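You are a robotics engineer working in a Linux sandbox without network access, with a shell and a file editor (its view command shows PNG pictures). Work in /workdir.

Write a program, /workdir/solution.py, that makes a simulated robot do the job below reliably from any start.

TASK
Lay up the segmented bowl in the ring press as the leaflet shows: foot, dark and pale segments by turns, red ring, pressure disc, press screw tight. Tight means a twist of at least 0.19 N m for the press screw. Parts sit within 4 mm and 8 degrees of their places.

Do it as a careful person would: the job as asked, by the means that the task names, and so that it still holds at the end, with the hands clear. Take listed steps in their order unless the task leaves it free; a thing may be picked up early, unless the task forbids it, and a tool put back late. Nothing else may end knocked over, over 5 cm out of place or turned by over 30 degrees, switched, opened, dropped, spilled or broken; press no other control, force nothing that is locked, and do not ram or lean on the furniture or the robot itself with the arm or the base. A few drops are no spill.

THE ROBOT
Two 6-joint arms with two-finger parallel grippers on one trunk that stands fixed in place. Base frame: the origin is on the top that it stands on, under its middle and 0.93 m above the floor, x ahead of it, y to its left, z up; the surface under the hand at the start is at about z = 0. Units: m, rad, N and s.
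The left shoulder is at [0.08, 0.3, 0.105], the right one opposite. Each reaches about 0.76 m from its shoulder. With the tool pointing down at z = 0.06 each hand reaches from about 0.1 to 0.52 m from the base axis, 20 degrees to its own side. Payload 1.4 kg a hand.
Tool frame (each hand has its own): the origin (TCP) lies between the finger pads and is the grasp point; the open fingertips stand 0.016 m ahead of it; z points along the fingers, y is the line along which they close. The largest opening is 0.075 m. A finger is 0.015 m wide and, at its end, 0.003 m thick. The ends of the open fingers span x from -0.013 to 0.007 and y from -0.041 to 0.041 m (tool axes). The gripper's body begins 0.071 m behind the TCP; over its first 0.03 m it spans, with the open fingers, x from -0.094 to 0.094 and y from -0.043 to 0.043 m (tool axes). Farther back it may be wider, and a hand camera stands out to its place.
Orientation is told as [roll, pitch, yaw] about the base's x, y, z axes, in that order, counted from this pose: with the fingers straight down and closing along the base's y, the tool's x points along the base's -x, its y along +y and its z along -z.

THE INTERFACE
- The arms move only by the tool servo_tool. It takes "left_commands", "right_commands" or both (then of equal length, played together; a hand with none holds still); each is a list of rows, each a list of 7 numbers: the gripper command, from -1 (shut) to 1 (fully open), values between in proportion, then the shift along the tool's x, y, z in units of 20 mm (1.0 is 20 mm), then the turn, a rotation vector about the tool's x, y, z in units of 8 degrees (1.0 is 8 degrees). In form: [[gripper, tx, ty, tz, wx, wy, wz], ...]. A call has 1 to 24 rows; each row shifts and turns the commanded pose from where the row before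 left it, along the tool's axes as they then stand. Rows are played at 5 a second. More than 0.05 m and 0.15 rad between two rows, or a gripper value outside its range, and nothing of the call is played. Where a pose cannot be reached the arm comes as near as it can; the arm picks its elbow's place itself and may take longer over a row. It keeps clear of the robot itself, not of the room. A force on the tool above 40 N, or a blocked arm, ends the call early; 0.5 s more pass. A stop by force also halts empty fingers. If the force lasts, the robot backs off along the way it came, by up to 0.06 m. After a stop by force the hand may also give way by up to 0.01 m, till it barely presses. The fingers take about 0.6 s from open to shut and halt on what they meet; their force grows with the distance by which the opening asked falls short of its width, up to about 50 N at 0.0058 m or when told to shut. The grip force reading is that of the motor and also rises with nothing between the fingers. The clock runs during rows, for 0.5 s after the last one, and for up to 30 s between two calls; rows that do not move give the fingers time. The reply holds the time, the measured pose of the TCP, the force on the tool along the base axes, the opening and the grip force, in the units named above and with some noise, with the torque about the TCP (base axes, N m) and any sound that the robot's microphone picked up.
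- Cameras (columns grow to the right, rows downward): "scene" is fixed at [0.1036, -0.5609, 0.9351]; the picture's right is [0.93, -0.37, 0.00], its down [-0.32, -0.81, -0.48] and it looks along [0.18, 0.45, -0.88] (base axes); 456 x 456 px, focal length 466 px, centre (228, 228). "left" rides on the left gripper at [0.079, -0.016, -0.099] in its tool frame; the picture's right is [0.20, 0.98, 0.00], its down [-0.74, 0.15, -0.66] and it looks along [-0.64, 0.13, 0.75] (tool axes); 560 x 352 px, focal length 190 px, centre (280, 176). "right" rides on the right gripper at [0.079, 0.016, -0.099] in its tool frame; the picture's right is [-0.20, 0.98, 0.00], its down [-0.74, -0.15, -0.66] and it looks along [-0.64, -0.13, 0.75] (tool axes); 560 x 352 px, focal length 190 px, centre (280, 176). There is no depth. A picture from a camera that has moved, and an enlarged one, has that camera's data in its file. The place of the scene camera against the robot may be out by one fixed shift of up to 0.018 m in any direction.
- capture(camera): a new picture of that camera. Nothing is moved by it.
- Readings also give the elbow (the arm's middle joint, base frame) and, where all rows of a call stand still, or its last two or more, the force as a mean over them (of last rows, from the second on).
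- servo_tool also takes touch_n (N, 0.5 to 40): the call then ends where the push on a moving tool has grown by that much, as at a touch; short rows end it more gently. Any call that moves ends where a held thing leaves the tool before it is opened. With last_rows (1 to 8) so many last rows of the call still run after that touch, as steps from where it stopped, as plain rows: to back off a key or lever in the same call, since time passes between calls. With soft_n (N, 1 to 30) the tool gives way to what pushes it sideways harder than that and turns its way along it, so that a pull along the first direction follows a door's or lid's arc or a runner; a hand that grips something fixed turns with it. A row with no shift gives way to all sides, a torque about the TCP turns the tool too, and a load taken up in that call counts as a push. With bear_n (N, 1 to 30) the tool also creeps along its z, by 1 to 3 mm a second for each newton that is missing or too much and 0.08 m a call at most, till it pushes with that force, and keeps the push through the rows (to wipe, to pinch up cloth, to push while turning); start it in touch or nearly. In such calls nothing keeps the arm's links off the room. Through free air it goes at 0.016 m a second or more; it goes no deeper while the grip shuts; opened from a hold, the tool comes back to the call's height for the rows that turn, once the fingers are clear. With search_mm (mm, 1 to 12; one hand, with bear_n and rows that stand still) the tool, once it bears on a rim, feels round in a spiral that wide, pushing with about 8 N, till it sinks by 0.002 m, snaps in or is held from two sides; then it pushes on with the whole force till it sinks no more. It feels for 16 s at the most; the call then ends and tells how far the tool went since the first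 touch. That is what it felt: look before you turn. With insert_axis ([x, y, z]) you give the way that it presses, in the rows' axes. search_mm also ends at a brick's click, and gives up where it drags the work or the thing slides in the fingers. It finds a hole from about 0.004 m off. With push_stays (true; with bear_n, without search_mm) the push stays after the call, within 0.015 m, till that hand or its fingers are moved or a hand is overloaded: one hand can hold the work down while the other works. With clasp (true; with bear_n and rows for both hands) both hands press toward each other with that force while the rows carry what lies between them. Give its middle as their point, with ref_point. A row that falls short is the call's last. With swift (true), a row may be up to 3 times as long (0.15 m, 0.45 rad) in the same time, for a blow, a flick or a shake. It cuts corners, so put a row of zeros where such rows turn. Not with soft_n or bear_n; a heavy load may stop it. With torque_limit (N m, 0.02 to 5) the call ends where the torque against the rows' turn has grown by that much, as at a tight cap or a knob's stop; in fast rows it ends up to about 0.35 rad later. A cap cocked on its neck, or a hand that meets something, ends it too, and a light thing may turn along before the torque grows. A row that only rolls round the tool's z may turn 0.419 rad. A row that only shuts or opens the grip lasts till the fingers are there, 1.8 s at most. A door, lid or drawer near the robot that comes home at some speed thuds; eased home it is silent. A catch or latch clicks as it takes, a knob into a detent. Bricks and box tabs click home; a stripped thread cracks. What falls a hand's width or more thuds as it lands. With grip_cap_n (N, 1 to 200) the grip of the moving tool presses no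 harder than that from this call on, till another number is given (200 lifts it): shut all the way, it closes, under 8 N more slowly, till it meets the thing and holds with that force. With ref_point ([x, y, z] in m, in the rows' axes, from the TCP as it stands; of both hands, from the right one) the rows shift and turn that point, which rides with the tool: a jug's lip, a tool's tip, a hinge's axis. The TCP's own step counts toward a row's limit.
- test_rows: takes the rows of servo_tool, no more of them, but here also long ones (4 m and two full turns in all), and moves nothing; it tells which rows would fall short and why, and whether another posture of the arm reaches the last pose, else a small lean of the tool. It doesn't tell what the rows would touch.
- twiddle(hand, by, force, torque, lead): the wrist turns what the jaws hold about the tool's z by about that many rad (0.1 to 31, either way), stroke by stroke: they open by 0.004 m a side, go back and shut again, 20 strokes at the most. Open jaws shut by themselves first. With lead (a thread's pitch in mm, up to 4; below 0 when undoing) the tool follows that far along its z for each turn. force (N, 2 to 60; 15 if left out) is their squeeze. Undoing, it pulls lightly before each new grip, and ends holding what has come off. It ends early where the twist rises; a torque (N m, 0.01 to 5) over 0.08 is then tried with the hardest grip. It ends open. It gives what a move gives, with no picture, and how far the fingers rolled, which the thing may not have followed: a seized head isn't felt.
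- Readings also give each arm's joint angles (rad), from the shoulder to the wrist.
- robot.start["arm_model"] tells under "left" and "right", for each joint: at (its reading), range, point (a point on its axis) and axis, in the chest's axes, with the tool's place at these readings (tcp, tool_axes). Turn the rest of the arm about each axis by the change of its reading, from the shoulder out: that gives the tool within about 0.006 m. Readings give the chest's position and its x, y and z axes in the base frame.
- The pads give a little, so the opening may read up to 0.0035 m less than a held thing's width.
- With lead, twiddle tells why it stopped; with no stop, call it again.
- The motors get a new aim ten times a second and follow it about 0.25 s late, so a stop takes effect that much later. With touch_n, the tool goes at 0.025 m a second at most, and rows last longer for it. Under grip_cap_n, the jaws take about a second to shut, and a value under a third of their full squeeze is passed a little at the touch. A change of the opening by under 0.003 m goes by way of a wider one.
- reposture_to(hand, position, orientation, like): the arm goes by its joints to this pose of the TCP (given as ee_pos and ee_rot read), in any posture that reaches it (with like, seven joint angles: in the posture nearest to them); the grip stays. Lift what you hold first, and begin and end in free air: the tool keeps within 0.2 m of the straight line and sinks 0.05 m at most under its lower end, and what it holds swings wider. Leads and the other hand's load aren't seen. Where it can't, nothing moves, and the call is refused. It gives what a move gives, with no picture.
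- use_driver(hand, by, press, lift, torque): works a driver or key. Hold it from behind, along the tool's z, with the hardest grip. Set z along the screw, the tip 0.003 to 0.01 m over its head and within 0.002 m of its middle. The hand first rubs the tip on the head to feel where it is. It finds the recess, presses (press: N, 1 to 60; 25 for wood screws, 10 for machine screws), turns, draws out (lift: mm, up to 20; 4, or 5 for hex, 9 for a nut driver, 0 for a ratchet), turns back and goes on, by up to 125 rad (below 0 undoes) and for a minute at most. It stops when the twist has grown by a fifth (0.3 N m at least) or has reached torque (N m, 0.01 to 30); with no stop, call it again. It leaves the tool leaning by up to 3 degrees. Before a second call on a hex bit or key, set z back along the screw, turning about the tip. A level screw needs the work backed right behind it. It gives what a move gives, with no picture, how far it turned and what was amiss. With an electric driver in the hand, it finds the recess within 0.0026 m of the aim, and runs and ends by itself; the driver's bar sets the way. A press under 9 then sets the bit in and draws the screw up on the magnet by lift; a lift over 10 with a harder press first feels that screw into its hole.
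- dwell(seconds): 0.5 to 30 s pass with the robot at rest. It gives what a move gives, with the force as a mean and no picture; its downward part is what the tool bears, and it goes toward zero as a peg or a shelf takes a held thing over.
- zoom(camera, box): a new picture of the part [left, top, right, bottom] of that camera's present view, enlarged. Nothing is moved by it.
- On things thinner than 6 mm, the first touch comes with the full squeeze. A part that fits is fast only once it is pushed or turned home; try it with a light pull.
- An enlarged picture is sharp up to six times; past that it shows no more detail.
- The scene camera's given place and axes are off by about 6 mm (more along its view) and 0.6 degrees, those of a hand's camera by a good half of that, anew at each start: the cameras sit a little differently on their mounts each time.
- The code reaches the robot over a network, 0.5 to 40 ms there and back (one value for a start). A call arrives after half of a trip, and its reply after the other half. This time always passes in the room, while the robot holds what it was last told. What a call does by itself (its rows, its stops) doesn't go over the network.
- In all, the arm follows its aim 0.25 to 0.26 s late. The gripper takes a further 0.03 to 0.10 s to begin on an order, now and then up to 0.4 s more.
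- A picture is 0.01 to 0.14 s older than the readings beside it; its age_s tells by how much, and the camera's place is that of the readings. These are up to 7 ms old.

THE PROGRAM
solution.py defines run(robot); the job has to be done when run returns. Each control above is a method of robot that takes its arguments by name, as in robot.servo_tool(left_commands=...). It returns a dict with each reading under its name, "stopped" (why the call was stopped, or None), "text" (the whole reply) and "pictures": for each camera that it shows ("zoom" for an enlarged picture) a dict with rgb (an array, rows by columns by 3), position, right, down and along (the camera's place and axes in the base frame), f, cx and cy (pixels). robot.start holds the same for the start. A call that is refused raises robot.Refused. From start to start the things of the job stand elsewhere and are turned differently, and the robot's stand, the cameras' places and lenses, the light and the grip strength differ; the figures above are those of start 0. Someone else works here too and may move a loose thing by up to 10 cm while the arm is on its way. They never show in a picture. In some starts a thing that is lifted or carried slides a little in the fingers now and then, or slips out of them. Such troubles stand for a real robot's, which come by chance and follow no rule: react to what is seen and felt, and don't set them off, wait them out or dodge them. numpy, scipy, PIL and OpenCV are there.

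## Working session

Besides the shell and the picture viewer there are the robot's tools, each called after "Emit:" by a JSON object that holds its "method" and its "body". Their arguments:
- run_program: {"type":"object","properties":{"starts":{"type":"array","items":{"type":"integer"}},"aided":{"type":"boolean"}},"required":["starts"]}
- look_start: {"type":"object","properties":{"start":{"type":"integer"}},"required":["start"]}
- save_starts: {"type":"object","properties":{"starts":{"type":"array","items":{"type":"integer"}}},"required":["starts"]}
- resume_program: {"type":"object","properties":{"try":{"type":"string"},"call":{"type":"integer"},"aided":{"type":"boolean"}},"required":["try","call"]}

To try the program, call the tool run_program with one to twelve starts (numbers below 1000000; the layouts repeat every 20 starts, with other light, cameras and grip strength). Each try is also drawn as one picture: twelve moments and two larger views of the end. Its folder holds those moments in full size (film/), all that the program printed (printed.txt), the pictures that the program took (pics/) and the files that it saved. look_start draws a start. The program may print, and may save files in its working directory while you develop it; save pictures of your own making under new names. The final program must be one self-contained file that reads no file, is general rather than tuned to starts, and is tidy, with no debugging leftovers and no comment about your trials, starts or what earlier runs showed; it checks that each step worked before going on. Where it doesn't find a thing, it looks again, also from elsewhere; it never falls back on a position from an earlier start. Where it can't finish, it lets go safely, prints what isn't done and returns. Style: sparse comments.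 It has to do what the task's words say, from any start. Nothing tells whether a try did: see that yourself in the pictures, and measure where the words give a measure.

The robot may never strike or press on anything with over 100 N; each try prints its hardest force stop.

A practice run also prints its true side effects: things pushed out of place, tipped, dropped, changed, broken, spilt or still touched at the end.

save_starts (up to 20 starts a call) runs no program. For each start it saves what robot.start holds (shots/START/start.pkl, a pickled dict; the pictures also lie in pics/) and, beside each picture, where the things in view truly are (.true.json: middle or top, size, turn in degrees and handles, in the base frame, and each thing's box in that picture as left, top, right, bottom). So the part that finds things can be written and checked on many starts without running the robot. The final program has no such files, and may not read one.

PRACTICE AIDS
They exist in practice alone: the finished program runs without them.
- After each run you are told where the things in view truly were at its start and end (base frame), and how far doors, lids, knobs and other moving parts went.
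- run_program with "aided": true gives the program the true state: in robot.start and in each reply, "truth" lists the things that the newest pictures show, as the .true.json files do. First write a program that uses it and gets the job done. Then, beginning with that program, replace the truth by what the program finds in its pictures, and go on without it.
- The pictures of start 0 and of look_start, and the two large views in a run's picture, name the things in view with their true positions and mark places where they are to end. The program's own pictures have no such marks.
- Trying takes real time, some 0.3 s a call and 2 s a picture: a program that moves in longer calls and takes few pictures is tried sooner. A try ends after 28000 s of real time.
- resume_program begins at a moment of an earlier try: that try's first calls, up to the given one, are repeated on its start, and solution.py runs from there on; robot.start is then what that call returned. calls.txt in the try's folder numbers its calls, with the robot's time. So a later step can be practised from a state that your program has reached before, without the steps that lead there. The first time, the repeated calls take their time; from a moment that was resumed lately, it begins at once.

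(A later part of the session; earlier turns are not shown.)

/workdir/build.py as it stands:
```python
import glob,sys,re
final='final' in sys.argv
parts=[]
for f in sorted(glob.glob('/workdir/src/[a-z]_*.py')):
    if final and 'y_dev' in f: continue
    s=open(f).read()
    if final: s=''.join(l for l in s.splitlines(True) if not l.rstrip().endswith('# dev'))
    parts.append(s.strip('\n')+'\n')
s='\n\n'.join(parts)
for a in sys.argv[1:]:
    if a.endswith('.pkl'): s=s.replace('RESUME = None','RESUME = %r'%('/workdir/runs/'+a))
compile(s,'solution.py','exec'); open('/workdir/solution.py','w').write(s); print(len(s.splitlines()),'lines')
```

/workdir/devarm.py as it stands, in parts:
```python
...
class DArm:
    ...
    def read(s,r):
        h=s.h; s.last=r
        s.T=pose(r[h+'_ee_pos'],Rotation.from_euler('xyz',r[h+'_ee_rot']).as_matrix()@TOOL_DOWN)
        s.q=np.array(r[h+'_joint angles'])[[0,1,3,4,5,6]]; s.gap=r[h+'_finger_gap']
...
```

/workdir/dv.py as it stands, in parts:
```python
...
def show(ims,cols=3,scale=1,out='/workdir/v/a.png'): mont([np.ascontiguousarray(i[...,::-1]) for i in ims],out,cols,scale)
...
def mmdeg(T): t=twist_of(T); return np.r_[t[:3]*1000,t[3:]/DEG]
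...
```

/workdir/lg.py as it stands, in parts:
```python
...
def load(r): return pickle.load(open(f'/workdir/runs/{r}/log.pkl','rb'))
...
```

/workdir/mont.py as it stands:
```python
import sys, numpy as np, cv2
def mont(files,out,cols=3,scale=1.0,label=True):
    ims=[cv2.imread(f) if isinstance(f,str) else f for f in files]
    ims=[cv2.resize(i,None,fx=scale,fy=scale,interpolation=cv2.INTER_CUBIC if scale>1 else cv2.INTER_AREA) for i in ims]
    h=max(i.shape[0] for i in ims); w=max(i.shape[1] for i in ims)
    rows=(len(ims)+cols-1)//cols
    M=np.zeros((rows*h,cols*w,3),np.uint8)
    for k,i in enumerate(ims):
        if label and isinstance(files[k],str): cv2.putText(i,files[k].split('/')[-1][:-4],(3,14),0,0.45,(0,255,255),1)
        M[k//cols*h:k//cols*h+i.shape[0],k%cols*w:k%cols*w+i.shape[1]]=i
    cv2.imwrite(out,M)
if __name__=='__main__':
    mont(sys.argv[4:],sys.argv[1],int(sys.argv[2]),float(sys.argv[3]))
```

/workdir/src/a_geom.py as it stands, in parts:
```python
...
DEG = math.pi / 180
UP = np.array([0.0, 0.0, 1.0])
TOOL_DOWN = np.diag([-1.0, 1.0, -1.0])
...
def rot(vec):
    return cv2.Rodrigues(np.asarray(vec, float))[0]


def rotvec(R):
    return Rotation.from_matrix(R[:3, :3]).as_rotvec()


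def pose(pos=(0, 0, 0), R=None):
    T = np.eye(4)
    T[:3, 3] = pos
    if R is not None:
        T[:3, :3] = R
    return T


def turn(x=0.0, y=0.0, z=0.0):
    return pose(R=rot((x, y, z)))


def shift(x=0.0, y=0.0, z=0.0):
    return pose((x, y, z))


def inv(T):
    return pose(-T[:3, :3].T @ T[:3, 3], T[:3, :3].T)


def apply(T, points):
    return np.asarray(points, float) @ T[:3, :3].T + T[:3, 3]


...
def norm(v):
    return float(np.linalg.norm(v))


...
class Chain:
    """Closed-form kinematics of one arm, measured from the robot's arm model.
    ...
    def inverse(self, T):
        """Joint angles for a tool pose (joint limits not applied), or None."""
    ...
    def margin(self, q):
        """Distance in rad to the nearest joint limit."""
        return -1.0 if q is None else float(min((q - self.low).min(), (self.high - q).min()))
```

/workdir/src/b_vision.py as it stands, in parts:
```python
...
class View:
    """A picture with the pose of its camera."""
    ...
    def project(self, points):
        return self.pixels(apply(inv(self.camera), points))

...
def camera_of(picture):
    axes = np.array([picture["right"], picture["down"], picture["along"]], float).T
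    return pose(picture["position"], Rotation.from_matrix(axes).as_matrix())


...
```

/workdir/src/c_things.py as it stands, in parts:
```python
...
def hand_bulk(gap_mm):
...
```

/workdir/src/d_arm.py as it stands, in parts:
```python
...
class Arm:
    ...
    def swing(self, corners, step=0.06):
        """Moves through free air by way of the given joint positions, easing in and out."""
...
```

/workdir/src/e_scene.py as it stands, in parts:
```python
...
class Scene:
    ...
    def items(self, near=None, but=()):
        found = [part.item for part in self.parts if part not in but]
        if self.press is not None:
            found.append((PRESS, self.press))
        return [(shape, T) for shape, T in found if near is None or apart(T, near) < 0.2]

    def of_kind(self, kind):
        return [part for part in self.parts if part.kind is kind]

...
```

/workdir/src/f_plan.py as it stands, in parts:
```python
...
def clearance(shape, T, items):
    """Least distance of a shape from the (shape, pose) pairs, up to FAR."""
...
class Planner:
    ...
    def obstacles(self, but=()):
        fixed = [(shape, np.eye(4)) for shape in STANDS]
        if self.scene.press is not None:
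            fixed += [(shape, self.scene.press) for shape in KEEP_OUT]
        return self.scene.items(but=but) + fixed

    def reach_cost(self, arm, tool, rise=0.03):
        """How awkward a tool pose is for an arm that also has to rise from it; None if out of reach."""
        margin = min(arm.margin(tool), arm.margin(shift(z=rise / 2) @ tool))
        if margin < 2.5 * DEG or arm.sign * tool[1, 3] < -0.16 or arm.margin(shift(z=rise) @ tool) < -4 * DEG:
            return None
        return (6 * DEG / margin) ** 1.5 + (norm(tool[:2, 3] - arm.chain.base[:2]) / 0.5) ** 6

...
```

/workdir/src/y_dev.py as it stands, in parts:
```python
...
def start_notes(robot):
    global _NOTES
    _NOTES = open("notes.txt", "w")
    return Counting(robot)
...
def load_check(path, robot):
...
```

```bash
cd /workdir; python build.py; cat > t20.py <<'E'
import pickle,numpy as np
np.set_printoptions(precision=2,suppress=True,linewidth=230,floatmode='fixed')
L=pickle.load(open('runs/010_start0/log.pkl','rb'))
prev=None
for tag,c,m in L:
    if tag in('plain','slow','dither','dither2'): continue
    print('%-6s'%tag,'%5.2f'%c[0],m['left']-c,m['right']-c)
for t in ('plain','slow','dither','dither2'):
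    for h in ('left','right'):
        E=np.array([m[h]-c for tag,c,m in L if tag==t]); print(t,h,'mean',E.mean(0),'sd',E.std(0))
E
python t20.py
```

```text
1741 lines
go      0.00 [-0.09  0.51  0.38  0.36 -0.17 -0.01] [ 0.14 -0.34  1.54 -0.12 -0.08 -0.01]
zero    0.00 [-0.06  0.47  0.20  0.36 -0.16  0.01] [ 0.09 -0.39  1.43 -0.13 -0.09 -0.05]
zero    0.00 [-0.06  0.47  0.20  0.36 -0.16  0.01] [ 0.09 -0.39  1.43 -0.13 -0.09 -0.05]
zero    0.00 [-0.06  0.47  0.20  0.36 -0.16  0.01] [ 0.09 -0.38  1.40 -0.10 -0.09 -0.05]
zero    0.00 [-0.06  0.47  0.17  0.38 -0.16  0.01] [ 0.09 -0.36  1.36 -0.09 -0.09 -0.05]
wait    0.00 [-0.06  0.38  0.30  0.23 -0.16  0.01] [ 0.09 -0.35  1.33 -0.07 -0.09 -0.05]
ramp    3.00 [-0.22 -0.03  0.02 -0.15 -0.41 -0.21] [-0.20 -0.13  0.11 -0.19 -0.37 -0.39]
rampw   3.00 [-0.27 -0.01 -0.01 -0.15 -0.54 -0.26] [-0.20 -0.12  0.07 -0.16 -0.37 -0.39]
ramp    0.00 [ 0.22  0.45 -0.24  0.25  0.36  0.27] [ 0.09  0.06  0.54 -0.32  0.18  0.31]
rampw   0.00 [ 0.22  0.41 -0.17  0.21  0.36  0.27] [ 0.13  0.05  0.57 -0.34  0.31  0.34]
ramp   -3.00 [ 0.16  0.69 -0.71  0.69  0.24  0.65] [ 0.13  0.46 -0.09  0.21  0.11  0.09]
rampw  -3.00 [ 0.16  0.70 -0.74  0.71  0.24  0.65] [ 0.12  0.46 -0.10  0.21  0.11  0.08]
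ramp    0.00 [-0.20 -0.12  0.34 -0.40 -0.24 -0.06] [-0.22 -0.58  0.80 -0.63 -0.26 -0.09]
rampw   0.00 [-0.19 -0.10  0.31 -0.39 -0.23 -0.05] [-0.21 -0.68  0.94 -0.78 -0.31 -0.18]
ramp    3.00 [-0.16 -0.11 -0.23  0.07 -0.48 -0.10] [-0.12 -0.49  0.47 -0.41 -0.21 -0.33]
rampw   3.00 [-0.21 -0.11 -0.11  0.06 -0.50 -0.14] [-0.12 -0.51  0.54 -0.47 -0.21 -0.33]
ramp    0.00 [ 0.18  0.46 -0.48  0.47  0.40  0.50] [ 0.39  0.39 -0.08  0.14  0.61  0.53]
rampw   0.00 [ 0.20  0.38 -0.31  0.32  0.42  0.41] [ 0.39  0.39 -0.08  0.14  0.61  0.53]
ramp   -3.00 [ 0.23  0.43 -0.29  0.37  0.15  0.47] [ 0.30  0.30 -0.05  0.31  0.44  0.19]
rampw  -3.00 [ 0.26  0.40 -0.09  0.20  0.22  0.39] [0.30 0.27 0.02 0.28 0.44 0.19]
ramp    0.00 [-0.39 -0.65  0.65 -0.59 -0.52 -0.18] [-0.24 -0.62  0.99 -0.60 -0.24 -0.16]
rampw   0.00 [-0.36 -0.65  0.65 -0.59 -0.50 -0.16] [-0.24 -0.62  0.95 -0.57 -0.24 -0.16]
step    0.12 [-0.29 -0.80  0.84 -0.74 -0.59 -0.21] [-0.14 -0.51  0.86 -0.59 -0.27 -0.07]
step    0.24 [-0.27 -0.32  0.32 -0.13 -0.54 -0.30] [-0.23 -0.52  0.58 -0.55 -0.38 -0.16]
step    0.36 [-0.26 -0.37  0.47 -0.35 -0.65 -0.41] [-0.26 -0.13 -0.04 -0.08 -0.40 -0.31]
step    0.48 [-0.37 -0.35  0.42 -0.32 -0.71 -0.52] [-0.30 -0.31  0.15 -0.22 -0.49 -0.36]
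step    0.60 [-0.32 -0.23  0.22 -0.26 -0.55 -0.11] [-0.26 -0.40  0.27 -0.36 -0.55 -0.32]
step    0.72 [-0.34 -0.34  0.31 -0.36 -0.69 -0.14] [-0.32 -0.44  0.37 -0.19 -0.31 -0.12]
step    0.84 [-0.05 -0.43  0.37 -0.43 -0.34 -0.25] [-0.25 -0.57  0.51 -0.38 -0.16 -0.28]
step    0.96 [-0.09 -0.27  0.11 -0.17 -0.25  0.02] [-0.24 -0.62  0.59 -0.47 -0.23 -0.28]
step    1.08 [-0.21 -0.51  0.40 -0.45 -0.37 -0.10] [-0.25 -0.34  0.40 -0.22 -0.27 -0.45]
step    1.20 [-0.19 -0.59  0.51 -0.60 -0.47 -0.19] [-0.16 -0.42  0.43 -0.29 -0.31 -0.37]
step    1.32 [-0.11  0.09 -0.36  0.21 -0.30  0.03] [-0.22 -0.53  0.55 -0.41 -0.41 -0.44]
step    1.44 [-0.25 -0.01 -0.24  0.07 -0.43 -0.10] [-0.18 -0.11 -0.10  0.10 -0.32 -0.14]
step    1.56 [-0.22  0.16 -0.27  0.11 -0.39 -0.08] [-0.27 -0.19 -0.02 -0.03 -0.43 -0.24]
step    1.68 [-0.25 -0.03 -0.06 -0.15 -0.57 -0.22] [-0.25 -0.24  0.01 -0.12 -0.50 -0.22]
step    1.80 [-0.37 -0.15  0.06 -0.27 -0.69 -0.34] [-0.32 -0.39  0.24 -0.32 -0.60 -0.30]
step    1.92 [-0.12 -0.06 -0.15 -0.12 -0.08  0.09] [-0.15  0.16 -0.48  0.21 -0.12 -0.14]
step    1.80 [-0.04 -0.07 -0.09 -0.17 -0.02  0.18] [ 0.01  0.32 -0.45  0.27 -0.06  0.13]
step    1.68 [-0.00  0.07 -0.19  0.02  0.00  0.22] [ 0.13  0.44 -0.57  0.39  0.06  0.25]
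step    1.56 [ 0.05  0.33 -0.45  0.26  0.13  0.38] [ 0.19  0.27  0.04 -0.06  0.16  0.31]
step    1.44 [ 0.14  0.30 -0.39  0.24  0.25  0.47] [ 0.29  0.37 -0.08  0.08  0.32  0.52]
step    1.32 [ 0.18  0.41 -0.40  0.13  0.16  0.20] [ 0.11  0.40 -0.23  0.24 -0.06  0.09]
step    1.20 [ 0.24  0.45 -0.26  0.19  0.33  0.32] [ 0.18  0.30 -0.09  0.21  0.16  0.16]
step    1.08 [ 0.21  0.58 -0.37  0.29  0.40  0.30] [ 0.15  0.25 -0.02  0.19  0.23  0.14]
step    0.96 [ 0.32  0.68 -0.49  0.42  0.51  0.41] [ 0.26  0.39 -0.24  0.39  0.27  0.04]
step    0.84 [ 0.05  0.18  0.11 -0.09  0.39  0.32] [0.06 0.14 0.19 0.04 0.15 0.12]
step    0.72 [ 0.07  0.38 -0.14  0.20  0.47  0.35] [0.16 0.26 0.08 0.15 0.27 0.23]
step    0.60 [ 0.19  0.50 -0.26  0.32  0.59  0.47] [ 0.27  0.35 -0.01  0.26  0.38  0.33]
step    0.48 [-0.18  0.36 -0.14  0.05 -0.20  0.03] [ 0.31  0.54 -0.31  0.39  0.48  0.54]
step    0.36 [-0.04  0.54 -0.37  0.26 -0.07  0.16] [ 0.20  0.49 -0.46  0.52  0.16  0.12]
step    0.24 [ 0.06  0.63 -0.45  0.37  0.04  0.27] [ 0.24  0.24 -0.29  0.38  0.17  0.22]
step    0.12 [ 0.11  0.77 -0.57  0.47  0.13  0.32] [ 0.14  0.44 -0.44  0.56  0.30  0.24]
step    0.00 [ 0.11  0.88 -0.69  0.54  0.21  0.33] [ 0.15  0.58 -0.63  0.73  0.38  0.26]
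plain left mean [ 0.02  0.07 -0.05 -0.00 -0.07  0.08] sd [0.16 0.36 0.33 0.30 0.18 0.13]
plain right mean [ 0.04  0.15 -0.29  0.26  0.02  0.04] sd [0.14 0.34 0.24 0.27 0.22 0.22]
slow left mean [-0.07 -0.21  0.20  0.06 -0.07  0.05] sd [0.17 0.25 0.29 0.20 0.20 0.23]
slow right mean [-0.01 -0.20  0.21  0.12  0.07  0.06] sd [0.17 0.29 0.32 0.23 0.25 0.23]
dither left mean [-0.06 -0.30  0.22  0.15 -0.03 -0.01] sd [0.08 0.15 0.34 0.23 0.17 0.07]
dither right mean [ 0.10 -0.50  0.74 -0.17  0.17  0.01] sd [0.10 0.13 0.20 0.21 0.07 0.10]
dither2 left mean [-0.15 -0.26  0.25  0.03 -0.01  0.02] sd [0.08 0.15 0.35 0.20 0.12 0.10]
dither2 right mean [ 0.07 -0.59  0.84 -0.24  0.16  0.07] sd [0.08 0.14 0.25 0.18 0.08 0.08]
```

```bash
cd /workdir; cat > t21.py <<'E'
from rv import *
class R: pass
job=load_check('runs/008_start0/check16.pkl',R())
P=job.planner
part=[p for p in job.scene.of_kind(RED) if p.goal is None][0]
print(mmdeg(part.T))
a=job.arms[1]
print('low',a.chain.low/DEG,'high',a.chain.high/DEG,a.chain.base,a.chain.offset,a.chain.upper,a.chain.fore,a.chain.neck,a.chain.tool*1000)
for g in RED.grips:
    T=part.T@g.G; q=a.inverse(T)
    print(q is not None and q/DEG,P.reach_cost(a,T),[round(clearance(hand_bulk(45),T,[o])*1000) for o in P.obstacles([part]) if clearance(hand_bulk(45),T,[o])<FAR])
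E
python t21.py; python -c "
import json;d=json.load(open('/workdir/shots/0/pics/'+[f for f in __import__('os').listdir('/workdir/shots/0/pics') if 'scene.true' in f][0]));print(str(d)[:1500])"; ls shots/0/pics
```

```text
[ 177.4 -296.2    8.9   -1.8   -0.6   44.6]
low [-148.  -88.    2.  -88.    2. -118.] high [173. 118. 175.  88. 178. 118.] [ 0.1 -0.3  0.1] 0.020000999975001255 0.26405283562196413 0.25221423433264034 0.0740136248978961 [ 44.    0.1 166.4]
[ 16.6 -15.7 143.5  58.1  92.7 -26. ] 0.11265528991131613 [-18]
[ 12.8 -24.2 146.9  56.   89.  -30.1] 0.10017233353850326 [-19]
[  7.8 -32.7 149.8  55.   84.3 -35. ] 0.11651821702747042 [-18]
[  0.8 -40.7 152.6  54.7  78.1 -41.2] 0.138645219718613 [-16]
[ -8.6 -47.4 155.   55.5  70.  -49.4] 0.16498615893023028 [-17]
[-20.9 -51.4 157.1  57.7  60.  -60.4] 0.19380168747987378 [-18]
[-27.7 -48.3 157.5  65.6  81.1 109.5] 0.5967471626946934 [-20]
[-14.2 -44.1 154.8  66.8  89.  122.9] None [-18]
[ -3.4 -37.4 151.6  69.1  95.1 134.1] None [-16]
[  4.9 -29.3 148.1  71.8  99.4 143.3] None [-8]
[ 11.  -20.7 144.5  74.9 102.2 150.8] None [2]
[ 15.4 -11.9 140.9  78.2 104.  156.9] None [12]
{'time_s': 0.0, 'things': [{'name': 'eight-sided bowl foot', 'centre': [0.443, 0.14, 0.018], 'size': [0.057, 0.057, 0.012], 'yaw': 93.0, 'tilt': 0, 'foot_top_z': [0.012, 0.024], 'box': [243, 126, 268, 147]}, {'name': 'walnut bowl segment', 'centre': [0.188, 0.055, 0.013], 'size': [0.051, 0.033, 0.025], 'yaw': 101.0, 'tilt': 0, 'foot_top_z': [0.0, 0.025], 'box': [159, 185, 179, 207]}, {'name': 'maple bowl segment', 'centre': [0.265, 0.23, 0.025], 'size': [0.051, 0.033, 0.025], 'yaw': -90.0, 'tilt': 0, 'foot_top_z': [0.012, 0.037], 'box': [170, 117, 187, 137]}, {'name': 'walnut bowl segment', 'centre': [0.227, 0.344, 0.025], 'size': [0.051, 0.033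, 0.025], 'yaw': -139.0, 'tilt': 0, 'foot_top_z': [0.012, 0.037], 'box': [142, 94, 161, 113]}, {'name': 'maple bowl segment', 'centre': [0.29, 0.141, 0.025], 'size': [0.051, 0.033, 0.025], 'yaw': -2.0, 'tilt': 0, 'foot_top_z': [0.012, 0.037], 'box': [187, 141, 206, 161]}, {'name': 'walnut bowl segment', 'centre': [0.335, 0.23, 0.025], 'size': [0.051, 0.033, 0.025], 'yaw': -90.0, 'tilt': 0, 'foot_top_z': [0.012, 0.037], 'box': [196, 110, 213, 130]}, {'name': 'maple bowl segment', 'centre': [0.335, 0.315, 0.025], 'size': [0.051, 0.033, 0.025], 'yaw': -90.0, 'tilt': 0, 'foot_top_z': [0.012, 0.037], 'box': [185, 87, 202, 107]}, {'name': 'walnut bowl segment', 'centre': [0.405, 0.236, 0.025], 'size': [0.051, 0.033, 0.025], 'yaw': -90.0, 'tilt': 0, 'foot_top_z': [0.012, 0.037], 'box': [220, 101, 237, 120]}, {'name': 'maple bowl segment', 'cen
000_left.json
000_left.png
000_left.true.json
000_right.json
000_right.png
000_right.true.json
000_scene.json
000_scene.png
000_scene.true.json
```

View /workdir/runs/008_start0/film.png

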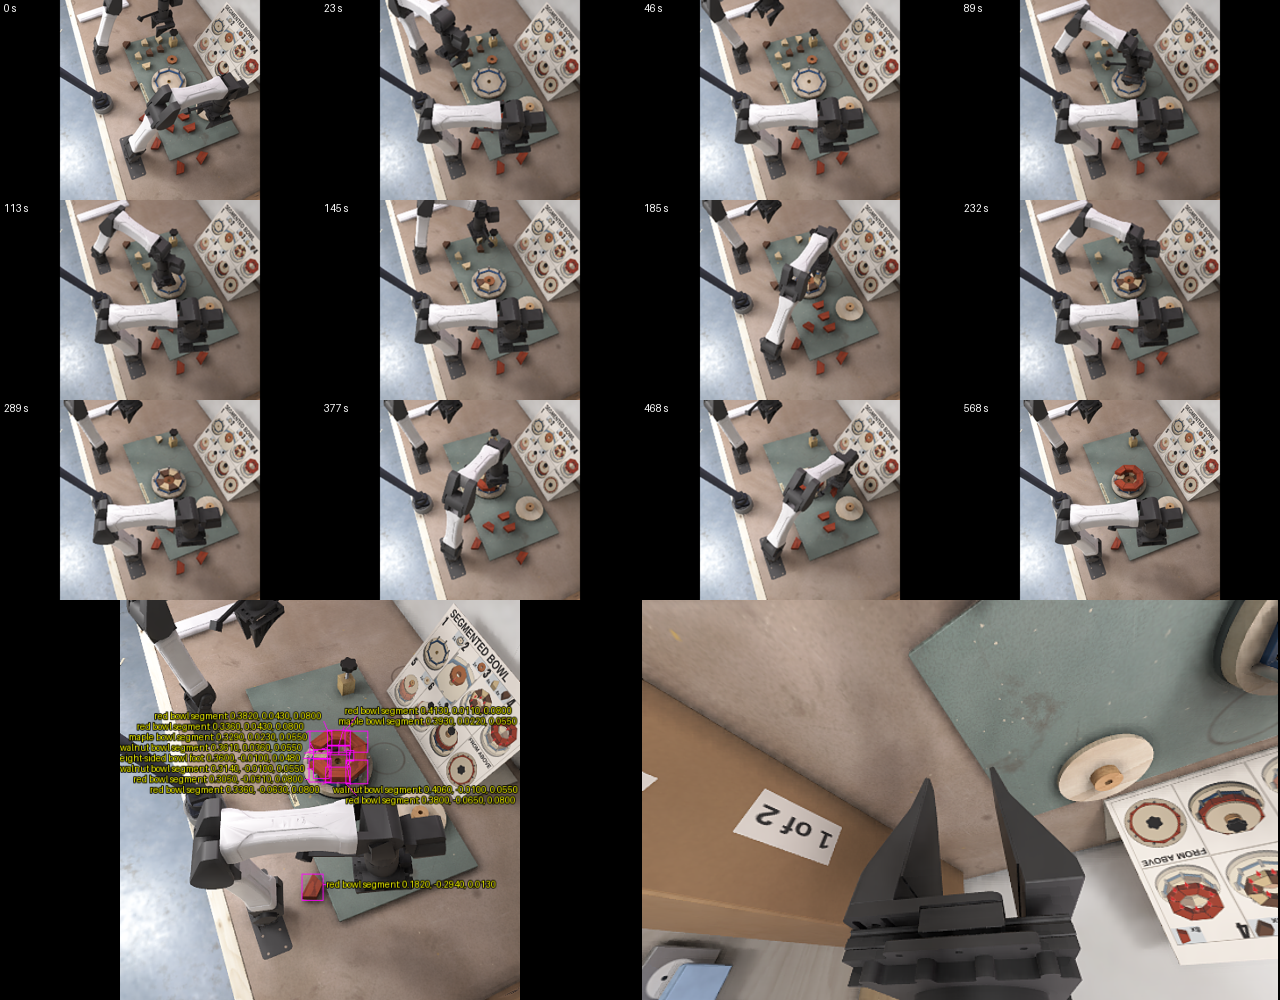

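```bash
cd /workdir; cat > solution.py <<'E'
import sys,pickle; sys.path.insert(0,'/workdir/src')
from a_geom import *
def run(robot):
    st=robot.start; h='right'
    C=Chain(st['arm_model'][h],np.array(st['chest position']))
    T0=pose(st[h+'_ee_pos'],Rotation.from_euler('xyz',st[h+'_ee_rot']).as_matrix()@TOOL_DOWN)
    rng=np.random.default_rng(0); log=[]
    while len(log)<500:
        r=rng.uniform(0.07,0.15); az=rng.uniform(-0.6,0.6); yaw=rng.uniform(-2,2); p=rng.uniform(-35,35)*DEG
        T=pose((0.08+r*math.cos(az),-0.3+r*math.sin(az),0.02),rot(UP*(az+yaw))@rot((0,-p,0))@TOOL_DOWN)
        q=C.inverse(T)
        if C.margin(q)<2*DEG: continue
        M=shift(0.08*math.cos(az),0.08*math.sin(az),0.03)@T
        D=[inv(T0)@M,inv(M)@T]
        rep=robot.test_rows(right_commands=[[0.2,*map(float,d[:3,3]/.02),*map(float,rotvec(d)/(8*DEG))] for d in D])
        log.append((T,q,{k:v for k,v in rep.items() if k!='pictures'}))
    pickle.dump(log,open('log.pkl','wb'))
E
```

```text
(no output)
```

Emit:
{"method": "run_program", "body": {"starts": [0]}}

```text
start 0: the program ran to its end; ended at 11 s after 500 calls; force stops 0; side effects: none; picture: runs/011_start0/film.png
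truly, at the start (base frame, m): eight-sided bowl foot middle [0.443, 0.14, 0.018], turned 93.0 degrees; walnut bowl segment middle [0.188, 0.055, 0.013], turned 101.0 degrees; maple bowl segment middle [0.265, 0.23, 0.025], turned -90.0 degrees; walnut bowl segment middle [0.227, 0.344, 0.025], turned -139.0 degrees; maple bowl segment middle [0.29, 0.141, 0.025], turned -2.0 degrees; walnut bowl segment middle [0.335, 0.23, 0.025], turned -90.0 degrees; maple bowl segment middle [0.335, 0.315, 0.025], turned -90.0 degrees; walnut bowl segment middle [0.405, 0.236, 0.025], turned -90.0 degrees; maple bowl segment middle [0.43, 0.311, 0.025], turned 93.0 degrees; red bowl segment middle [0.178, -0.149, 0.013], turned 22.0 degrees; red bowl segment middle [0.269, -0.239, 0.025], turned 123.0 degrees; red bowl segment middle [0.182, -0.294, 0.013], turned 44.0 degrees; red bowl segment middle [0.241, -0.431, 0.013], turned 62.0 degrees; red bowl segment middle [0.358, -0.152, 0.025], turned 0.0 degrees; red bowl segment middle [0.358, -0.217, 0.025], turned 0.0 degrees; red bowl segment middle [0.358, -0.282, 0.025], turned 0.0 degrees
truly, at the end (base frame, m): eight-sided bowl foot middle [0.443, 0.14, 0.018], turned 93.0 degrees; walnut bowl segment middle [0.188, 0.055, 0.013], turned 101.0 degrees; maple bowl segment middle [0.265, 0.23, 0.025], turned -90.0 degrees; walnut bowl segment middle [0.227, 0.344, 0.025], turned -139.0 degrees; maple bowl segment middle [0.29, 0.141, 0.025], turned -2.0 degrees; walnut bowl segment middle [0.335, 0.23, 0.025], turned -90.0 degrees; maple bowl segment middle [0.335, 0.315, 0.025], turned -90.0 degrees; walnut bowl segment middle [0.405, 0.236, 0.025], turned -90.0 degrees; maple bowl segment middle [0.43, 0.311,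 0.025], turned 93.0 degrees; red bowl segment middle [0.178, -0.149, 0.013], turned 22.0 degrees; red bowl segment middle [0.269, -0.239, 0.025], turned 123.0 degrees; red bowl segment middle [0.182, -0.294, 0.013], turned 44.0 degrees; red bowl segment middle [0.241, -0.431, 0.013], turned 62.0 degrees; red bowl segment middle [0.358, -0.152, 0.025], turned 0.0 degrees; red bowl segment middle [0.358, -0.217, 0.025], turned 0.0 degrees; red bowl segment middle [0.358, -0.282, 0.025], turned 0.0 degrees
```

```bash
cd /workdir; cat > t22.py <<'E'
from dv import *
import re,collections
L=load('011_start0')
c=collections.Counter(re.sub(r'-?[\d.]+','#',r['text']) for _,_,r in L)
for k,v in c.most_common(8): print(v,k[:400])
print([r for _,_,r in L if 'short' in r['text']][:2])
E
python t22.py
```

```text
277 every row is in reach
183 right hand would fall short: row # (row #: the arm would meet the robot's body; short by # m and # rad; no clear posture reaches the last pose from here; it does with the tool turned by [#, #, #] rad about the base axes)
32 right hand would fall short: row # (row #: the arm would meet the robot's body; short by # m and # rad; no clear posture reaches the last pose from here)
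7 right hand would fall short: row #, # (row #: the arm would meet the robot's body; short by # m and # rad; no clear posture reaches the last pose from here)
1 right hand would fall short: row #, # (row #: the arm would meet the robot's body; short by # m and # rad; no clear posture reaches the last pose from here; it does with the tool turned by [#, #, #] rad about the base axes)
[{'stopped': None, 'text': "right hand would fall short: row 2 (row 2: the arm would meet the robot's body; short by 0.01 m and 0.0 rad; no clear posture reaches the last pose from here; it does with the tool turned by [0.105, 0.192, 0.14] rad about the base axes)", 'right hand would fall short': "row 2 (row 2: the arm would meet the robot's body; short by 0.01 m and 0.0 rad; no clear posture reaches the last pose from here; it does with the tool turned by [0.105, 0.192, 0.14] rad about the base axes)"}, {'stopped': None, 'text': "right hand would fall short: row 2 (row 2: the arm would meet the robot's body; short by 0.032 m and 0.0 rad; no clear posture reaches the last pose from here; it does with the tool turned by [-0.035, 0.262, 0.052] rad about the base axes)", 'right hand would fall short': "row 2 (row 2: the arm would meet the robot's body; short by 0.032 m and 0.0 rad; no clear posture reaches the last pose from here; it does with the tool turned by [-0.035, 0.262, 0.052] rad about the base axes)"}]
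```

```bash
cd /workdir; cat > t22.py <<'E'
from dv import *
import re,collections
L=load('011_start0')
bad=np.array(['short' in r['text'] for _,_,r in L])
sh=np.array([float(re.findall(r'short by ([\d.]+) m',r['text'])[0]) if 'short' in r['text'] else 0 for _,_,r in L])
from scipy.optimize import differential_evolution as de
def dist(p,T):
    x0,x1,y,z0,z1,h,bx=p
    pts=apply(inv(T),np.c_[np.full(12,0.08+bx),np.full(12,-0.3),np.linspace(0,h,12)])
    d=np.maximum(np.maximum(np.array([x0,-y,z0])-pts,pts-np.array([x1,y,z1])),0)
    return np.linalg.norm(d,axis=1).min()
Ti=np.array([inv(T) for T,_,_ in L])
def dists(p):
    x0,x1,y,z0,z1,h,bx=p
    P=np.c_[np.full(12,0.08+bx),np.full(12,-0.3),np.linspace(0,h,12),np.ones(12)]
    pts=np.einsum('nij,kj->nki',Ti,P)[...,:3]
    d=np.maximum(np.maximum(np.array([x0,-y,z0])-pts,pts-np.array([x1,y,z1])),0)
    return np.linalg.norm(d,axis=2).min(1)
def cost(p):
    d=dists(p[:7])-p[7]
    return np.mean(np.logaddexp(0,np.where(bad,d,-d)/0.002))
r=de(cost,[(-.1,0),(0,.11),(0,.06),(-.25,-.08),(-.1,-.02),(.03,.2),(-.02,.02),(0.01,.08)],maxiter=150,seed=0,tol=1e-3)
print(r.x*1000,r.fun); d=dists(r.x[:7])-r.x[7]; print('wrong',((d>0)==bad).sum(), np.sort(d[bad])[-8:]*1000,np.sort(d[~bad])[:8]*1000)
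old=np.array([clearance(hand_bulk(45),T,[(s,np.eye(4)) for s in STANDS]) for T,_,_ in L]); print(np.percentile(old[bad],[5,50,95,100])*1e3,np.percentile(old[~bad],[0,5,25,50])*1e3)
import matplotlib
E
python t22.py 2>&1 | tail -5
```

```text
[-37.6 -12.7  12.5  30. ] [-33.7 -18.7   8.7  21.5]
Traceback (most recent call last):
  File "/workdir/t22.py", line 25, in <module>
    import matplotlib
ModuleNotFoundError: No module named 'matplotlib'
```

```bash
cd /workdir; sed -i '/import matplotlib/d' t22.py; cat >> t22.py <<'E'
im=np.full((600,1200,3),255,np.uint8)
for (T,q,_),b in zip(L,bad):
    # where the base axis cuts the plane z_tool=-0.085
    a=apply(inv(T),(0.08,-0.3,0)); u=inv(T)[:3,2]; p=a+u*(-0.085-a[2])/u[2]
    cv2.circle(im,(int(300+p[0]*1500),int(300+p[1]*1500)),3,(255,0,0) if b else (0,150,0),-1)
    cv2.circle(im,(int(600+(q[2]/DEG-120)*10),int(300+(q[1]/DEG+30)*6)),3,(255,0,0) if b else (0,150,0),-1)
cv2.rectangle(im,(int(300-141),int(300-64)),(441,364),(0,0,0))
cv2.imwrite('v/a.png',im[...,::-1])
E
python t22.py
```

```text
[ -62.8   26.6    9.6 -179.9  -51.4   30.    20.    80. ] 0.8495979341243709
wrong 90 [12.8 14.6 15.2 15.3 19.3 21.9 23.8 24.4] [-27.2 -25.1 -24.2 -22.6 -20.3 -20.  -19.5 -18.7]
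[-37.6 -12.7  12.5  30. ] [-33.7 -18.7   8.7  21.5]
```

View /workdir/v/a.png

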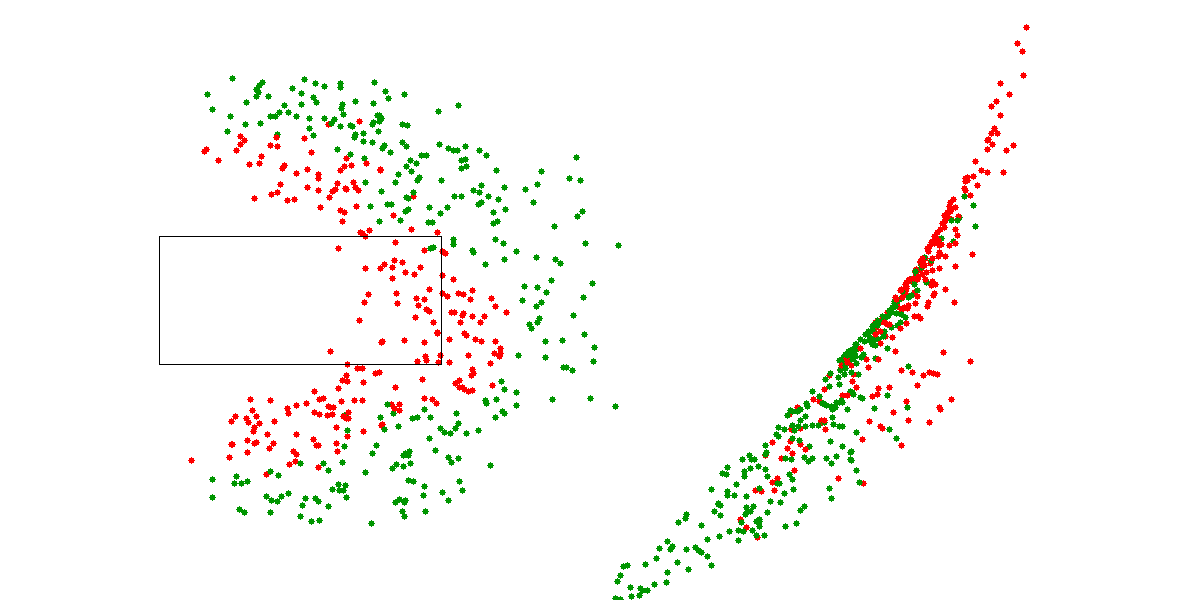

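```bash
cd /workdir; cat > t22.py <<'E'
from dv import *
import re,collections
L=load('011_start0')
bad=np.array(['short' in r['text'] for _,_,r in L])
from scipy.optimize import differential_evolution as de
TT=np.array([T for T,_,_ in L])
def dists(p):
    C=np.array([[p[0],p[1],p[2],1],[p[4],p[5],p[6],1],[p[4],-p[5],p[6],1]]); R=np.array([p[3],p[7],p[7]])
    W=np.einsum('nij,kj->nki',TT,C)[...,:3]-(0.08,-0.3,0)
    W[...,2]=np.maximum(W[...,2]-p[8],0)
    return (np.linalg.norm(W,axis=2)-R).min(1)
def cost(p):
    d=dists(p)
    return np.mean(np.logaddexp(0,np.where(bad,d,-d)/0.002))
r=de(cost,[(.03,.11),(-.03,.03),(-.16,-.05),(.03,.1),(-.08,0),(0,.08),(-.16,-.05),(.03,.1),(.02,.25)],maxiter=400,seed=0,tol=1e-3)
print(r.x*1000,r.fun); d=dists(r.x); print('wrong',((d>0)==bad).sum(), np.sort(d[bad])[-8:]*1000,np.sort(d[~bad])[:8]*1000)
E
python t22.py
```

```text
[ 85.   17.1 -58.1  60.7 -20.3  35.3 -50.   79.9  65.3] 0.11751105293221202
wrong 21 [ 1.6  2.5  2.6  3.1  3.3  3.4  4.8 13. ] [-7.  -6.  -5.9 -5.6 -4.3 -4.  -3.6 -2.3]
```

```bash
cd /workdir; cat > solution.py <<'E'
import sys,pickle; sys.path.insert(0,'/workdir/src')
from a_geom import *
def run(robot):
    st=robot.start
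    rng=np.random.default_rng(1); log=[]
    while len(log)<1500:
        h,s=(('right',-1),('left',1))[len(log)%2]
        C=Chain(st['arm_model'][h],np.array(st['chest position']))
        T0=pose(st[h+'_ee_pos'],Rotation.from_euler('xyz',st[h+'_ee_rot']).as_matrix()@TOOL_DOWN)
        r=rng.uniform(0.06,0.17); az=rng.uniform(-1.0,1.0); yaw=rng.uniform(-2.1,2.1); p=rng.uniform(-35,35)*DEG; l=rng.uniform(-20,20)*DEG
        T=pose((0.08+r*math.cos(az),s*0.3+r*math.sin(az),rng.uniform(0.012,0.085)),rot(UP*(az+yaw))@rot((l,-p,0))@TOOL_DOWN)
        q=C.inverse(T)
        if C.margin(q)<2*DEG: continue
        M=shift(0.08*math.cos(az),0.08*math.sin(az),0.0)@T
        D=[inv(T0)@M,inv(M)@T]
        rep=robot.test_rows(**{h+'_commands':[[0.2,*map(float,d[:3,3]/.02),*map(float,rotvec(d)/(8*DEG))] for d in D]})
        log.append((h,T,q,rep['text']))
    pickle.dump(log,open('log.pkl','wb'))
E
```

```text
(no output)
```

Emit:
{"method": "run_program", "body": {"starts": [3]}}

```text
start 3: the program ran to its end; ended at 31 s after 1500 calls; force stops 0; side effects: none; picture: runs/012_start3/film.png
truly, at the start (base frame, m): eight-sided bowl foot middle [0.41, 0.047, 0.018], turned -90.0 degrees; walnut bowl segment middle [0.211, 0.028, 0.025], turned -62.0 degrees; maple bowl segment middle [0.171, 0.137, 0.013], turned -75.0 degrees; walnut bowl segment middle [0.199, 0.22, 0.02], turned -82.0 degrees; maple bowl segment middle [0.335, 0.045, 0.025], turned -90.0 degrees; walnut bowl segment middle [0.339, 0.111, 0.025], turned 172.0 degrees; maple bowl segment middle [0.333, 0.263, 0.025], turned -161.0 degrees; walnut bowl segment middle [0.405, 0.136, 0.025], turned -90.0 degrees; maple bowl segment middle [0.405, 0.22, 0.025], turned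 -90.0 degrees; red bowl segment middle [0.265, -0.317, 0.025], turned 0.0 degrees; red bowl segment middle [0.28, -0.418, 0.025], turned -55.0 degrees; red bowl segment middle [0.169, -0.449, 0.013], turned 82.0 degrees; red bowl segment middle [0.358, -0.252, 0.025], turned 0.0 degrees; red bowl segment middle [0.358, -0.317, 0.025], turned 0.0 degrees; red bowl segment middle [0.358, -0.382, 0.025], turned 0.0 degrees; red bowl segment middle [0.32, -0.505, 0.019], turned -31.0 degrees
truly, at the end (base frame, m): eight-sided bowl foot middle [0.41, 0.047, 0.018], turned -90.0 degrees; walnut bowl segment middle [0.211, 0.028, 0.025], turned -62.0 degrees; maple bowl segment middle [0.171, 0.137, 0.013], turned -75.0 degrees; walnut bowl segment middle [0.199, 0.22, 0.02], turned -82.0 degrees; maple bowl segment middle [0.335, 0.045, 0.025], turned -90.0 degrees; walnut bowl segment middle [0.339, 0.111, 0.025], turned 172.0 degrees; maple bowl segment middle [0.333, 0.263, 0.025], turned -161.0 degrees; walnut bowl segment middle [0.405, 0.136, 0.025], turned -90.0 degrees; maple bowl segment middle [0.405, 0.22, 0.025], turned -90.0 degrees; red bowl segment middle [0.265, -0.317, 0.025], turned 0.0 degrees; red bowl segment middle [0.28, -0.418, 0.025], turned -55.0 degrees; red bowl segment middle [0.169, -0.449, 0.013], turned 82.0 degrees; red bowl segment middle [0.358, -0.252, 0.025], turned 0.0 degrees; red bowl segment middle [0.358, -0.317, 0.025], turned 0.0 degrees; red bowl segment middle [0.358, -0.382, 0.025], turned 0.0 degrees; red bowl segment middle [0.32, -0.505, 0.019], turned -31.0 degrees
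```

```bash
cd /workdir; cat > t22.py <<'E'
from dv import *
import re,collections
L=[('right',T,q,r['text']) for T,q,r in load('011_start0')]+load('012_start3')
bad=np.array(['row 2:' in t for *_,t in L]); print(bad.mean(),collections.Counter(re.findall(r'row 2: ([^;]*)',' '.join(t for *_,t in L))))
Mi=np.diag([1,-1,1,1.])
TT=np.array([T if h=='right' else Mi@T@Mi for h,T,_,_ in L]); TT[:,:3,3]-=(0.08,-0.3,0)
sw=np.array([q[0] for _,_,q,_ in L]); 
Z=np.array([turn(z=-s) for s in sw]); TS=Z@TT
from scipy.optimize import minimize
def dists(p,n,m,TS=TS):
    H=p[:4*n].reshape(n,4); B=p[4*n:].reshape(m,5)
    W=np.einsum('nij,kj->nki',TS,np.c_[H[:,:3],np.ones(n)])[...,:3]
    D=W[:,:,None]-B[:,:3]; D[...,2]=np.maximum(np.abs(D[...,2])-np.abs(B[:,4]),0)
    return (np.linalg.norm(D,axis=3)-H[:,3][:,None]-B[:,3]).reshape(len(W),-1)
rng=np.random.default_rng(0)
for n,m in ((3,1),(4,1),(3,2),(4,2)):
  best=None
  for k in range(5):
    p0=np.r_[np.array([[.08,.016,-.09,.03],[-.03,.04,-.07,.04],[-.03,-.04,-.07,.04],[-.04,0,-.13,.04]])[:n].ravel(),np.array([[0,0,.04,.03,.04],[.02,0,.105,.035,0.001]])[:m].ravel()]
    p0=p0+rng.normal(size=len(p0))*0.008
    def cost(x):
        d=dists(x/1000,n,m); d=-0.001*np.logaddexp.reduce(-d/0.001,axis=1)
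        return np.mean(np.logaddexp(0,np.where(bad,d,-d)/0.002))+1e-6*((x-p0*1000)**2).sum()
    r=minimize(cost,p0*1000,method='L-BFGS-B',options=dict(maxiter=150))
    if best is None or r.fun<best.fun: best=r
  d=dists(best.x/1000,n,m).min(1); print(n,m,best.fun,best.x,'wrong',((d>0)==bad).sum(), np.sort(d[bad])[-8:]*1000,np.sort(d[~bad])[:4]*1000,flush=True)
E
python t22.py
```

```text
0.416 Counter({"the arm would meet the robot's body": 832})
3 1 0.3778798406076946 [ 64.4  17.5 -98.6  28.8 -14.4  45.4 -55.4  27.4 -19.3 -32.8 -53.2  38.5  29.8   1.7  78.7  16.7  67.1] wrong 197 [24.8 25.8 25.9 27.5 35.1 35.2 35.7 40.6] [-21.9 -20.2 -18.8 -17.1]
4 1 0.3610935963291486 [  65.3   18.2  -98.6   37.9   -8.2   49.9  -53.7   31.5  -18.   -33.8  -53.6   47.2  -54.7   37.4 -116.5   34.7   28.7    2.4   78.1    7.9   67.8] wrong 194 [24.7 26.  28.3 32.  33.5 35.3 36.1 41. ] [-22.  -20.8 -16.7 -15.9]
3 2 0.35291715745837715 [ 76.   13.1 -98.2  28.4 -13.7  51.5 -40.   29.9 -14.8 -36.8 -46.3  40.7  24.7  15.7  53.8  12.   42.   20.8  -9.3 112.8  16.   39. ] wrong 190 [21.7 24.2 24.3 25.2 31.6 32.4 40.3 40.9] [-19.  -18.6 -18.4 -18.1]
4 2 0.35282078459256944 [  75.9   13.   -98.5   28.3  -13.5   51.7  -40.2   29.6  -14.7  -36.9  -46.3   40.5  -53.7    8.5 -118.6   26.8   24.7   15.6   44.    12.2   52.2   20.8   -9.5  113.2   16.1  -39.1] wrong 192 [21.8 24.3 24.4 25.2 31.7 32.4 40.5 40.9] [-19.  -18.5 -18.3 -18.1]
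```

```bash
cd /workdir; sed -i 's/TS=Z@TT/TS=TT/; s/for n,m in ((3,1),(4,1),(3,2),(4,2)):/for n,m in ((3,1),(3,2)):/' t22.py; cat >> t22.py <<'E'
d=dists(best.x/1000,n,m).min(1)
for i in np.argsort(-d*bad)[:10]: print(L[i][0],TT[i,:3,3]*1000,L[i][2]/DEG,L[i][3][28:150])
E
python t22.py
```

```text
0.416 Counter({"the arm would meet the robot's body": 832})
3 1 0.3600365520205521 [ 112.1   25.6 -111.3   14.   -17.7   41.9  -44.8   49.5  -20.7  -31.5  -47.8   58.4  -21.2   -1.9   90.1   43.8   78.6] wrong 162 [21.1 21.1 22.2 22.9 23.1 25.1 35.6 36.4] [-65.1 -42.2 -28.7 -27.2]
3 2 0.29519954133547255 [101.7  19.8 -97.7  14.5 -23.9  29.9 -38.3  54.2 -19.7 -38.  -51.   44.5 -13.6  50.2  40.2  21.6  34.3  -9.7  -9.  113.8  41.   27.2] wrong 157 [12.5 12.5 13.7 20.6 23.3 25.1 26.  34.8] [-42.2 -31.5 -26.1 -25.4]
right [ 126.9 -109.    31.3] [-70.  -18.  148.1  52.9  68.9  89.2]  row 2 (row 2: the arm would meet the robot's body; short by 0.01 m and 0.0 rad; no clear posture reaches the last pose fr
left [ 55.7 -67.5  68.4] [-64.    4.8 129.1  80.1  82.   20.7] row 2 (row 2: the arm would meet the robot's body; short by 0.014 m and 0.0 rad; no clear posture reaches the last pose fr
right [54.8 76.6 68.9] [ 59.4   6.2 126.3  80.3 101.8  11.5]  row 2 (row 2: the arm would meet the robot's body; short by 0.006 m and 0.0 rad; no clear posture reaches the last pose f
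left [ 48.5 -49.9  78.7] [-48.9   2.9 129.   83.1  81.7  -6.6] row 2 (row 2: the arm would meet the robot's body; short by 0.011 m and 0.0 rad; no clear posture reaches the last pose fr
left [134.8 -70.8  32.7] [-71.5 -12.3 151.3  51.9  57.   66.3] row 2 (row 2: the arm would meet the robot's body; short by 0.005 m and 0.0 rad; no clear posture reaches the last pose fr
right [ 42.5 -64.   30.6] [-68.9   1.1 138.6  68.2  83.2  21.2]  row 2 (row 2: the arm would meet the robot's body; short by 0.036 m and 0.0 rad; no clear posture reaches the last pose f
left [101.7 -93.7  15.3] [-19.5 -36.9 156.   42.   98.3 -33.2] row 2 (row 2: the arm would meet the robot's body; short by 0.006 m and 0.0 rad; no clear posture reaches the last pose fr
left [  79.6 -115.8   33.2] [-97.9 -17.4 152.4  52.1  57.9  44.9] row 2 (row 2: the arm would meet the robot's body; short by 0.024 m and 0.0 rad; no clear posture reaches the last pose fr
left [ 54.7 -26.9  51.9] [-24.3  -6.4 136.7  74.2  93.9  23.3] row 2 (row 2: the arm would meet the robot's body; short by 0.006 m and 0.0 rad; no clear posture reaches the last pose fr
right [115.3  14.2  20. ] [ 55.  -10.  150.9  56.1 115.  -54.2]  row 2 (row 2: the arm would meet the robot's body; short by 0.009 m and 0.0 rad; no clear posture reaches the last pose f
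```

```bash
cd /workdir; python build.py; python - <<'E'
s=open('/workdir/solution.py').read()
s=s[:s.index('def run(robot)')]+'''
def run(robot):
    robot=start_notes(robot)
    arm=Arm(robot,'right'); arm.opening=0.045
    arm.swing([arm.q-(0,16*DEG,0,0,0,0)])
    cam=robot.start['pictures']['scene']; C=camera_of(cam); log=[]
    for roll in (0,90,-90):
        T=pose((0.5,-0.3,0.4),rot((0,-90*DEG,0))@rot(UP*roll*DEG)@TOOL_DOWN)
        arm.swing([arm.inverse(T)])
        p=apply(inv(C),apply(arm.tool,(-0.02,0,-0.11))); p=p[:2]/p[2]*cam['f']+228
        pic=robot.zoom(camera='scene',box=[int(p[0]-120),int(p[1]-120),int(p[0]+120),int(p[1]+120)])['pictures']['zoom']
        log.append((pic,arm.tool))
    pickle.dump(log,open('log.pkl','wb'))
'''
open('/workdir/solution.py','w').write(s)
E
cat > t23.py <<'E'
from dv import *
import sys
ims=[]
for pic,T in load(sys.argv[1]):
    v=View(pic,camera_of(pic),0); im=pic['rgb'].copy(); im=(255*(im/255.)**0.6).astype(np.uint8)
    for h in hand_bulk(45).hulls:
        cv2.polylines(im,[cv2.convexHull(v.project(apply(T,h)).round().astype(np.int32))],True,(0,255,0),1)
    ims.append(im)
show(ims,3,1)
E
```

```text
1741 lines
```

Emit:
{"method": "run_program", "body": {"starts": [0]}}

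```text
start 0: the program crashed; ended at 3 s after 3 calls; force stops 0; side effects: none; picture: runs/013_start0/film.png
truly, at the start (base frame, m): eight-sided bowl foot middle [0.443, 0.14, 0.018], turned 93.0 degrees; walnut bowl segment middle [0.188, 0.055, 0.013], turned 101.0 degrees; maple bowl segment middle [0.265, 0.23, 0.025], turned -90.0 degrees; walnut bowl segment middle [0.227, 0.344, 0.025], turned -139.0 degrees; maple bowl segment middle [0.29, 0.141, 0.025], turned -2.0 degrees; walnut bowl segment middle [0.335, 0.23, 0.025], turned -90.0 degrees; maple bowl segment middle [0.335, 0.315, 0.025], turned -90.0 degrees; walnut bowl segment middle [0.405, 0.236, 0.025], turned -90.0 degrees; maple bowl segment middle [0.43, 0.311, 0.025], turned 93.0 degrees; red bowl segment middle [0.178, -0.149, 0.013], turned 22.0 degrees; red bowl segment middle [0.269, -0.239, 0.025], turned 123.0 degrees; red bowl segment middle [0.182, -0.294, 0.013], turned 44.0 degrees; red bowl segment middle [0.241, -0.431, 0.013], turned 62.0 degrees; red bowl segment middle [0.358, -0.152, 0.025], turned 0.0 degrees; red bowl segment middle [0.358, -0.217, 0.025], turned 0.0 degrees; red bowl segment middle [0.358, -0.282, 0.025], turned 0.0 degrees
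truly, at the end (base frame, m): eight-sided bowl foot middle [0.443, 0.14, 0.018], turned 93.0 degrees; walnut bowl segment middle [0.188, 0.055, 0.013], turned 101.0 degrees; maple bowl segment middle [0.265, 0.23, 0.025], turned -90.0 degrees; walnut bowl segment middle [0.227, 0.344, 0.025], turned -139.0 degrees; maple bowl segment middle [0.29, 0.141, 0.025], turned -2.0 degrees; walnut bowl segment middle [0.335, 0.23, 0.025], turned -90.0 degrees; maple bowl segment middle [0.335, 0.315, 0.025], turned -90.0 degrees; walnut bowl segment middle [0.405, 0.236, 0.025], turned -90.0 degrees; maple bowl segment middle [0.43, 0.311, 0.025], turned 93.0 degrees; red bowl segment middle [0.178, -0.149, 0.013], turned 22.0 degrees; red bowl segment middle [0.269, -0.239, 0.025], turned 123.0 degrees; red bowl segment middle [0.182, -0.294, 0.013], turned 44.0 degrees; red bowl segment middle [0.241, -0.431, 0.013], turned 62.0 degrees; red bowl segment middle [0.358, -0.152, 0.025], turned 0.0 degrees; red bowl segment middle [0.358, -0.217, 0.025], turned 0.0 degrees; red bowl segment middle [0.358, -0.282, 0.025], turned 0.0 degrees
Traceback (most recent call last):
  File "solution.py", line 1745, in run
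    pic=robot.zoom(camera='scene',box=[int(p[0]-120),int(p[1]-120),int(p[0]+120),int(p[1]+120)])['pictures']['zoom']
        ~~~~~~~~~~^^^^^^^^^^^^^^^^^^^^^^^^^^^^^^^^^^^^^^^^^^^^^^^^^^^^^^^^^^^^^^^^^^^^^^^^^^^^^^
  File "solution.py", line 1697, in call
    r = f(**k); self.count += 1; self.t = r.get("t", self.t)
Refused: 472 is not a number from 0 to 456
```

```bash
cd /workdir; python t23.py 013_start0 && echo ok
```

```text
Traceback (most recent call last):
  File "/workdir/t23.py", line 4, in <module>
    for pic,T in load(sys.argv[1]):
                 ~~~~^^^^^^^^^^^^^
  File "/workdir/dv.py", line 6, in load
    def load(r): return pickle.load(open(f'/workdir/runs/{r}/log.pkl','rb'))
                                    ~~~~^^^^^^^^^^^^^^^^^^^^^^^^^^^^^^^^^^^
FileNotFoundError: [Errno 2] No such file or directory: '/workdir/runs/013_start0/log.pkl'
```

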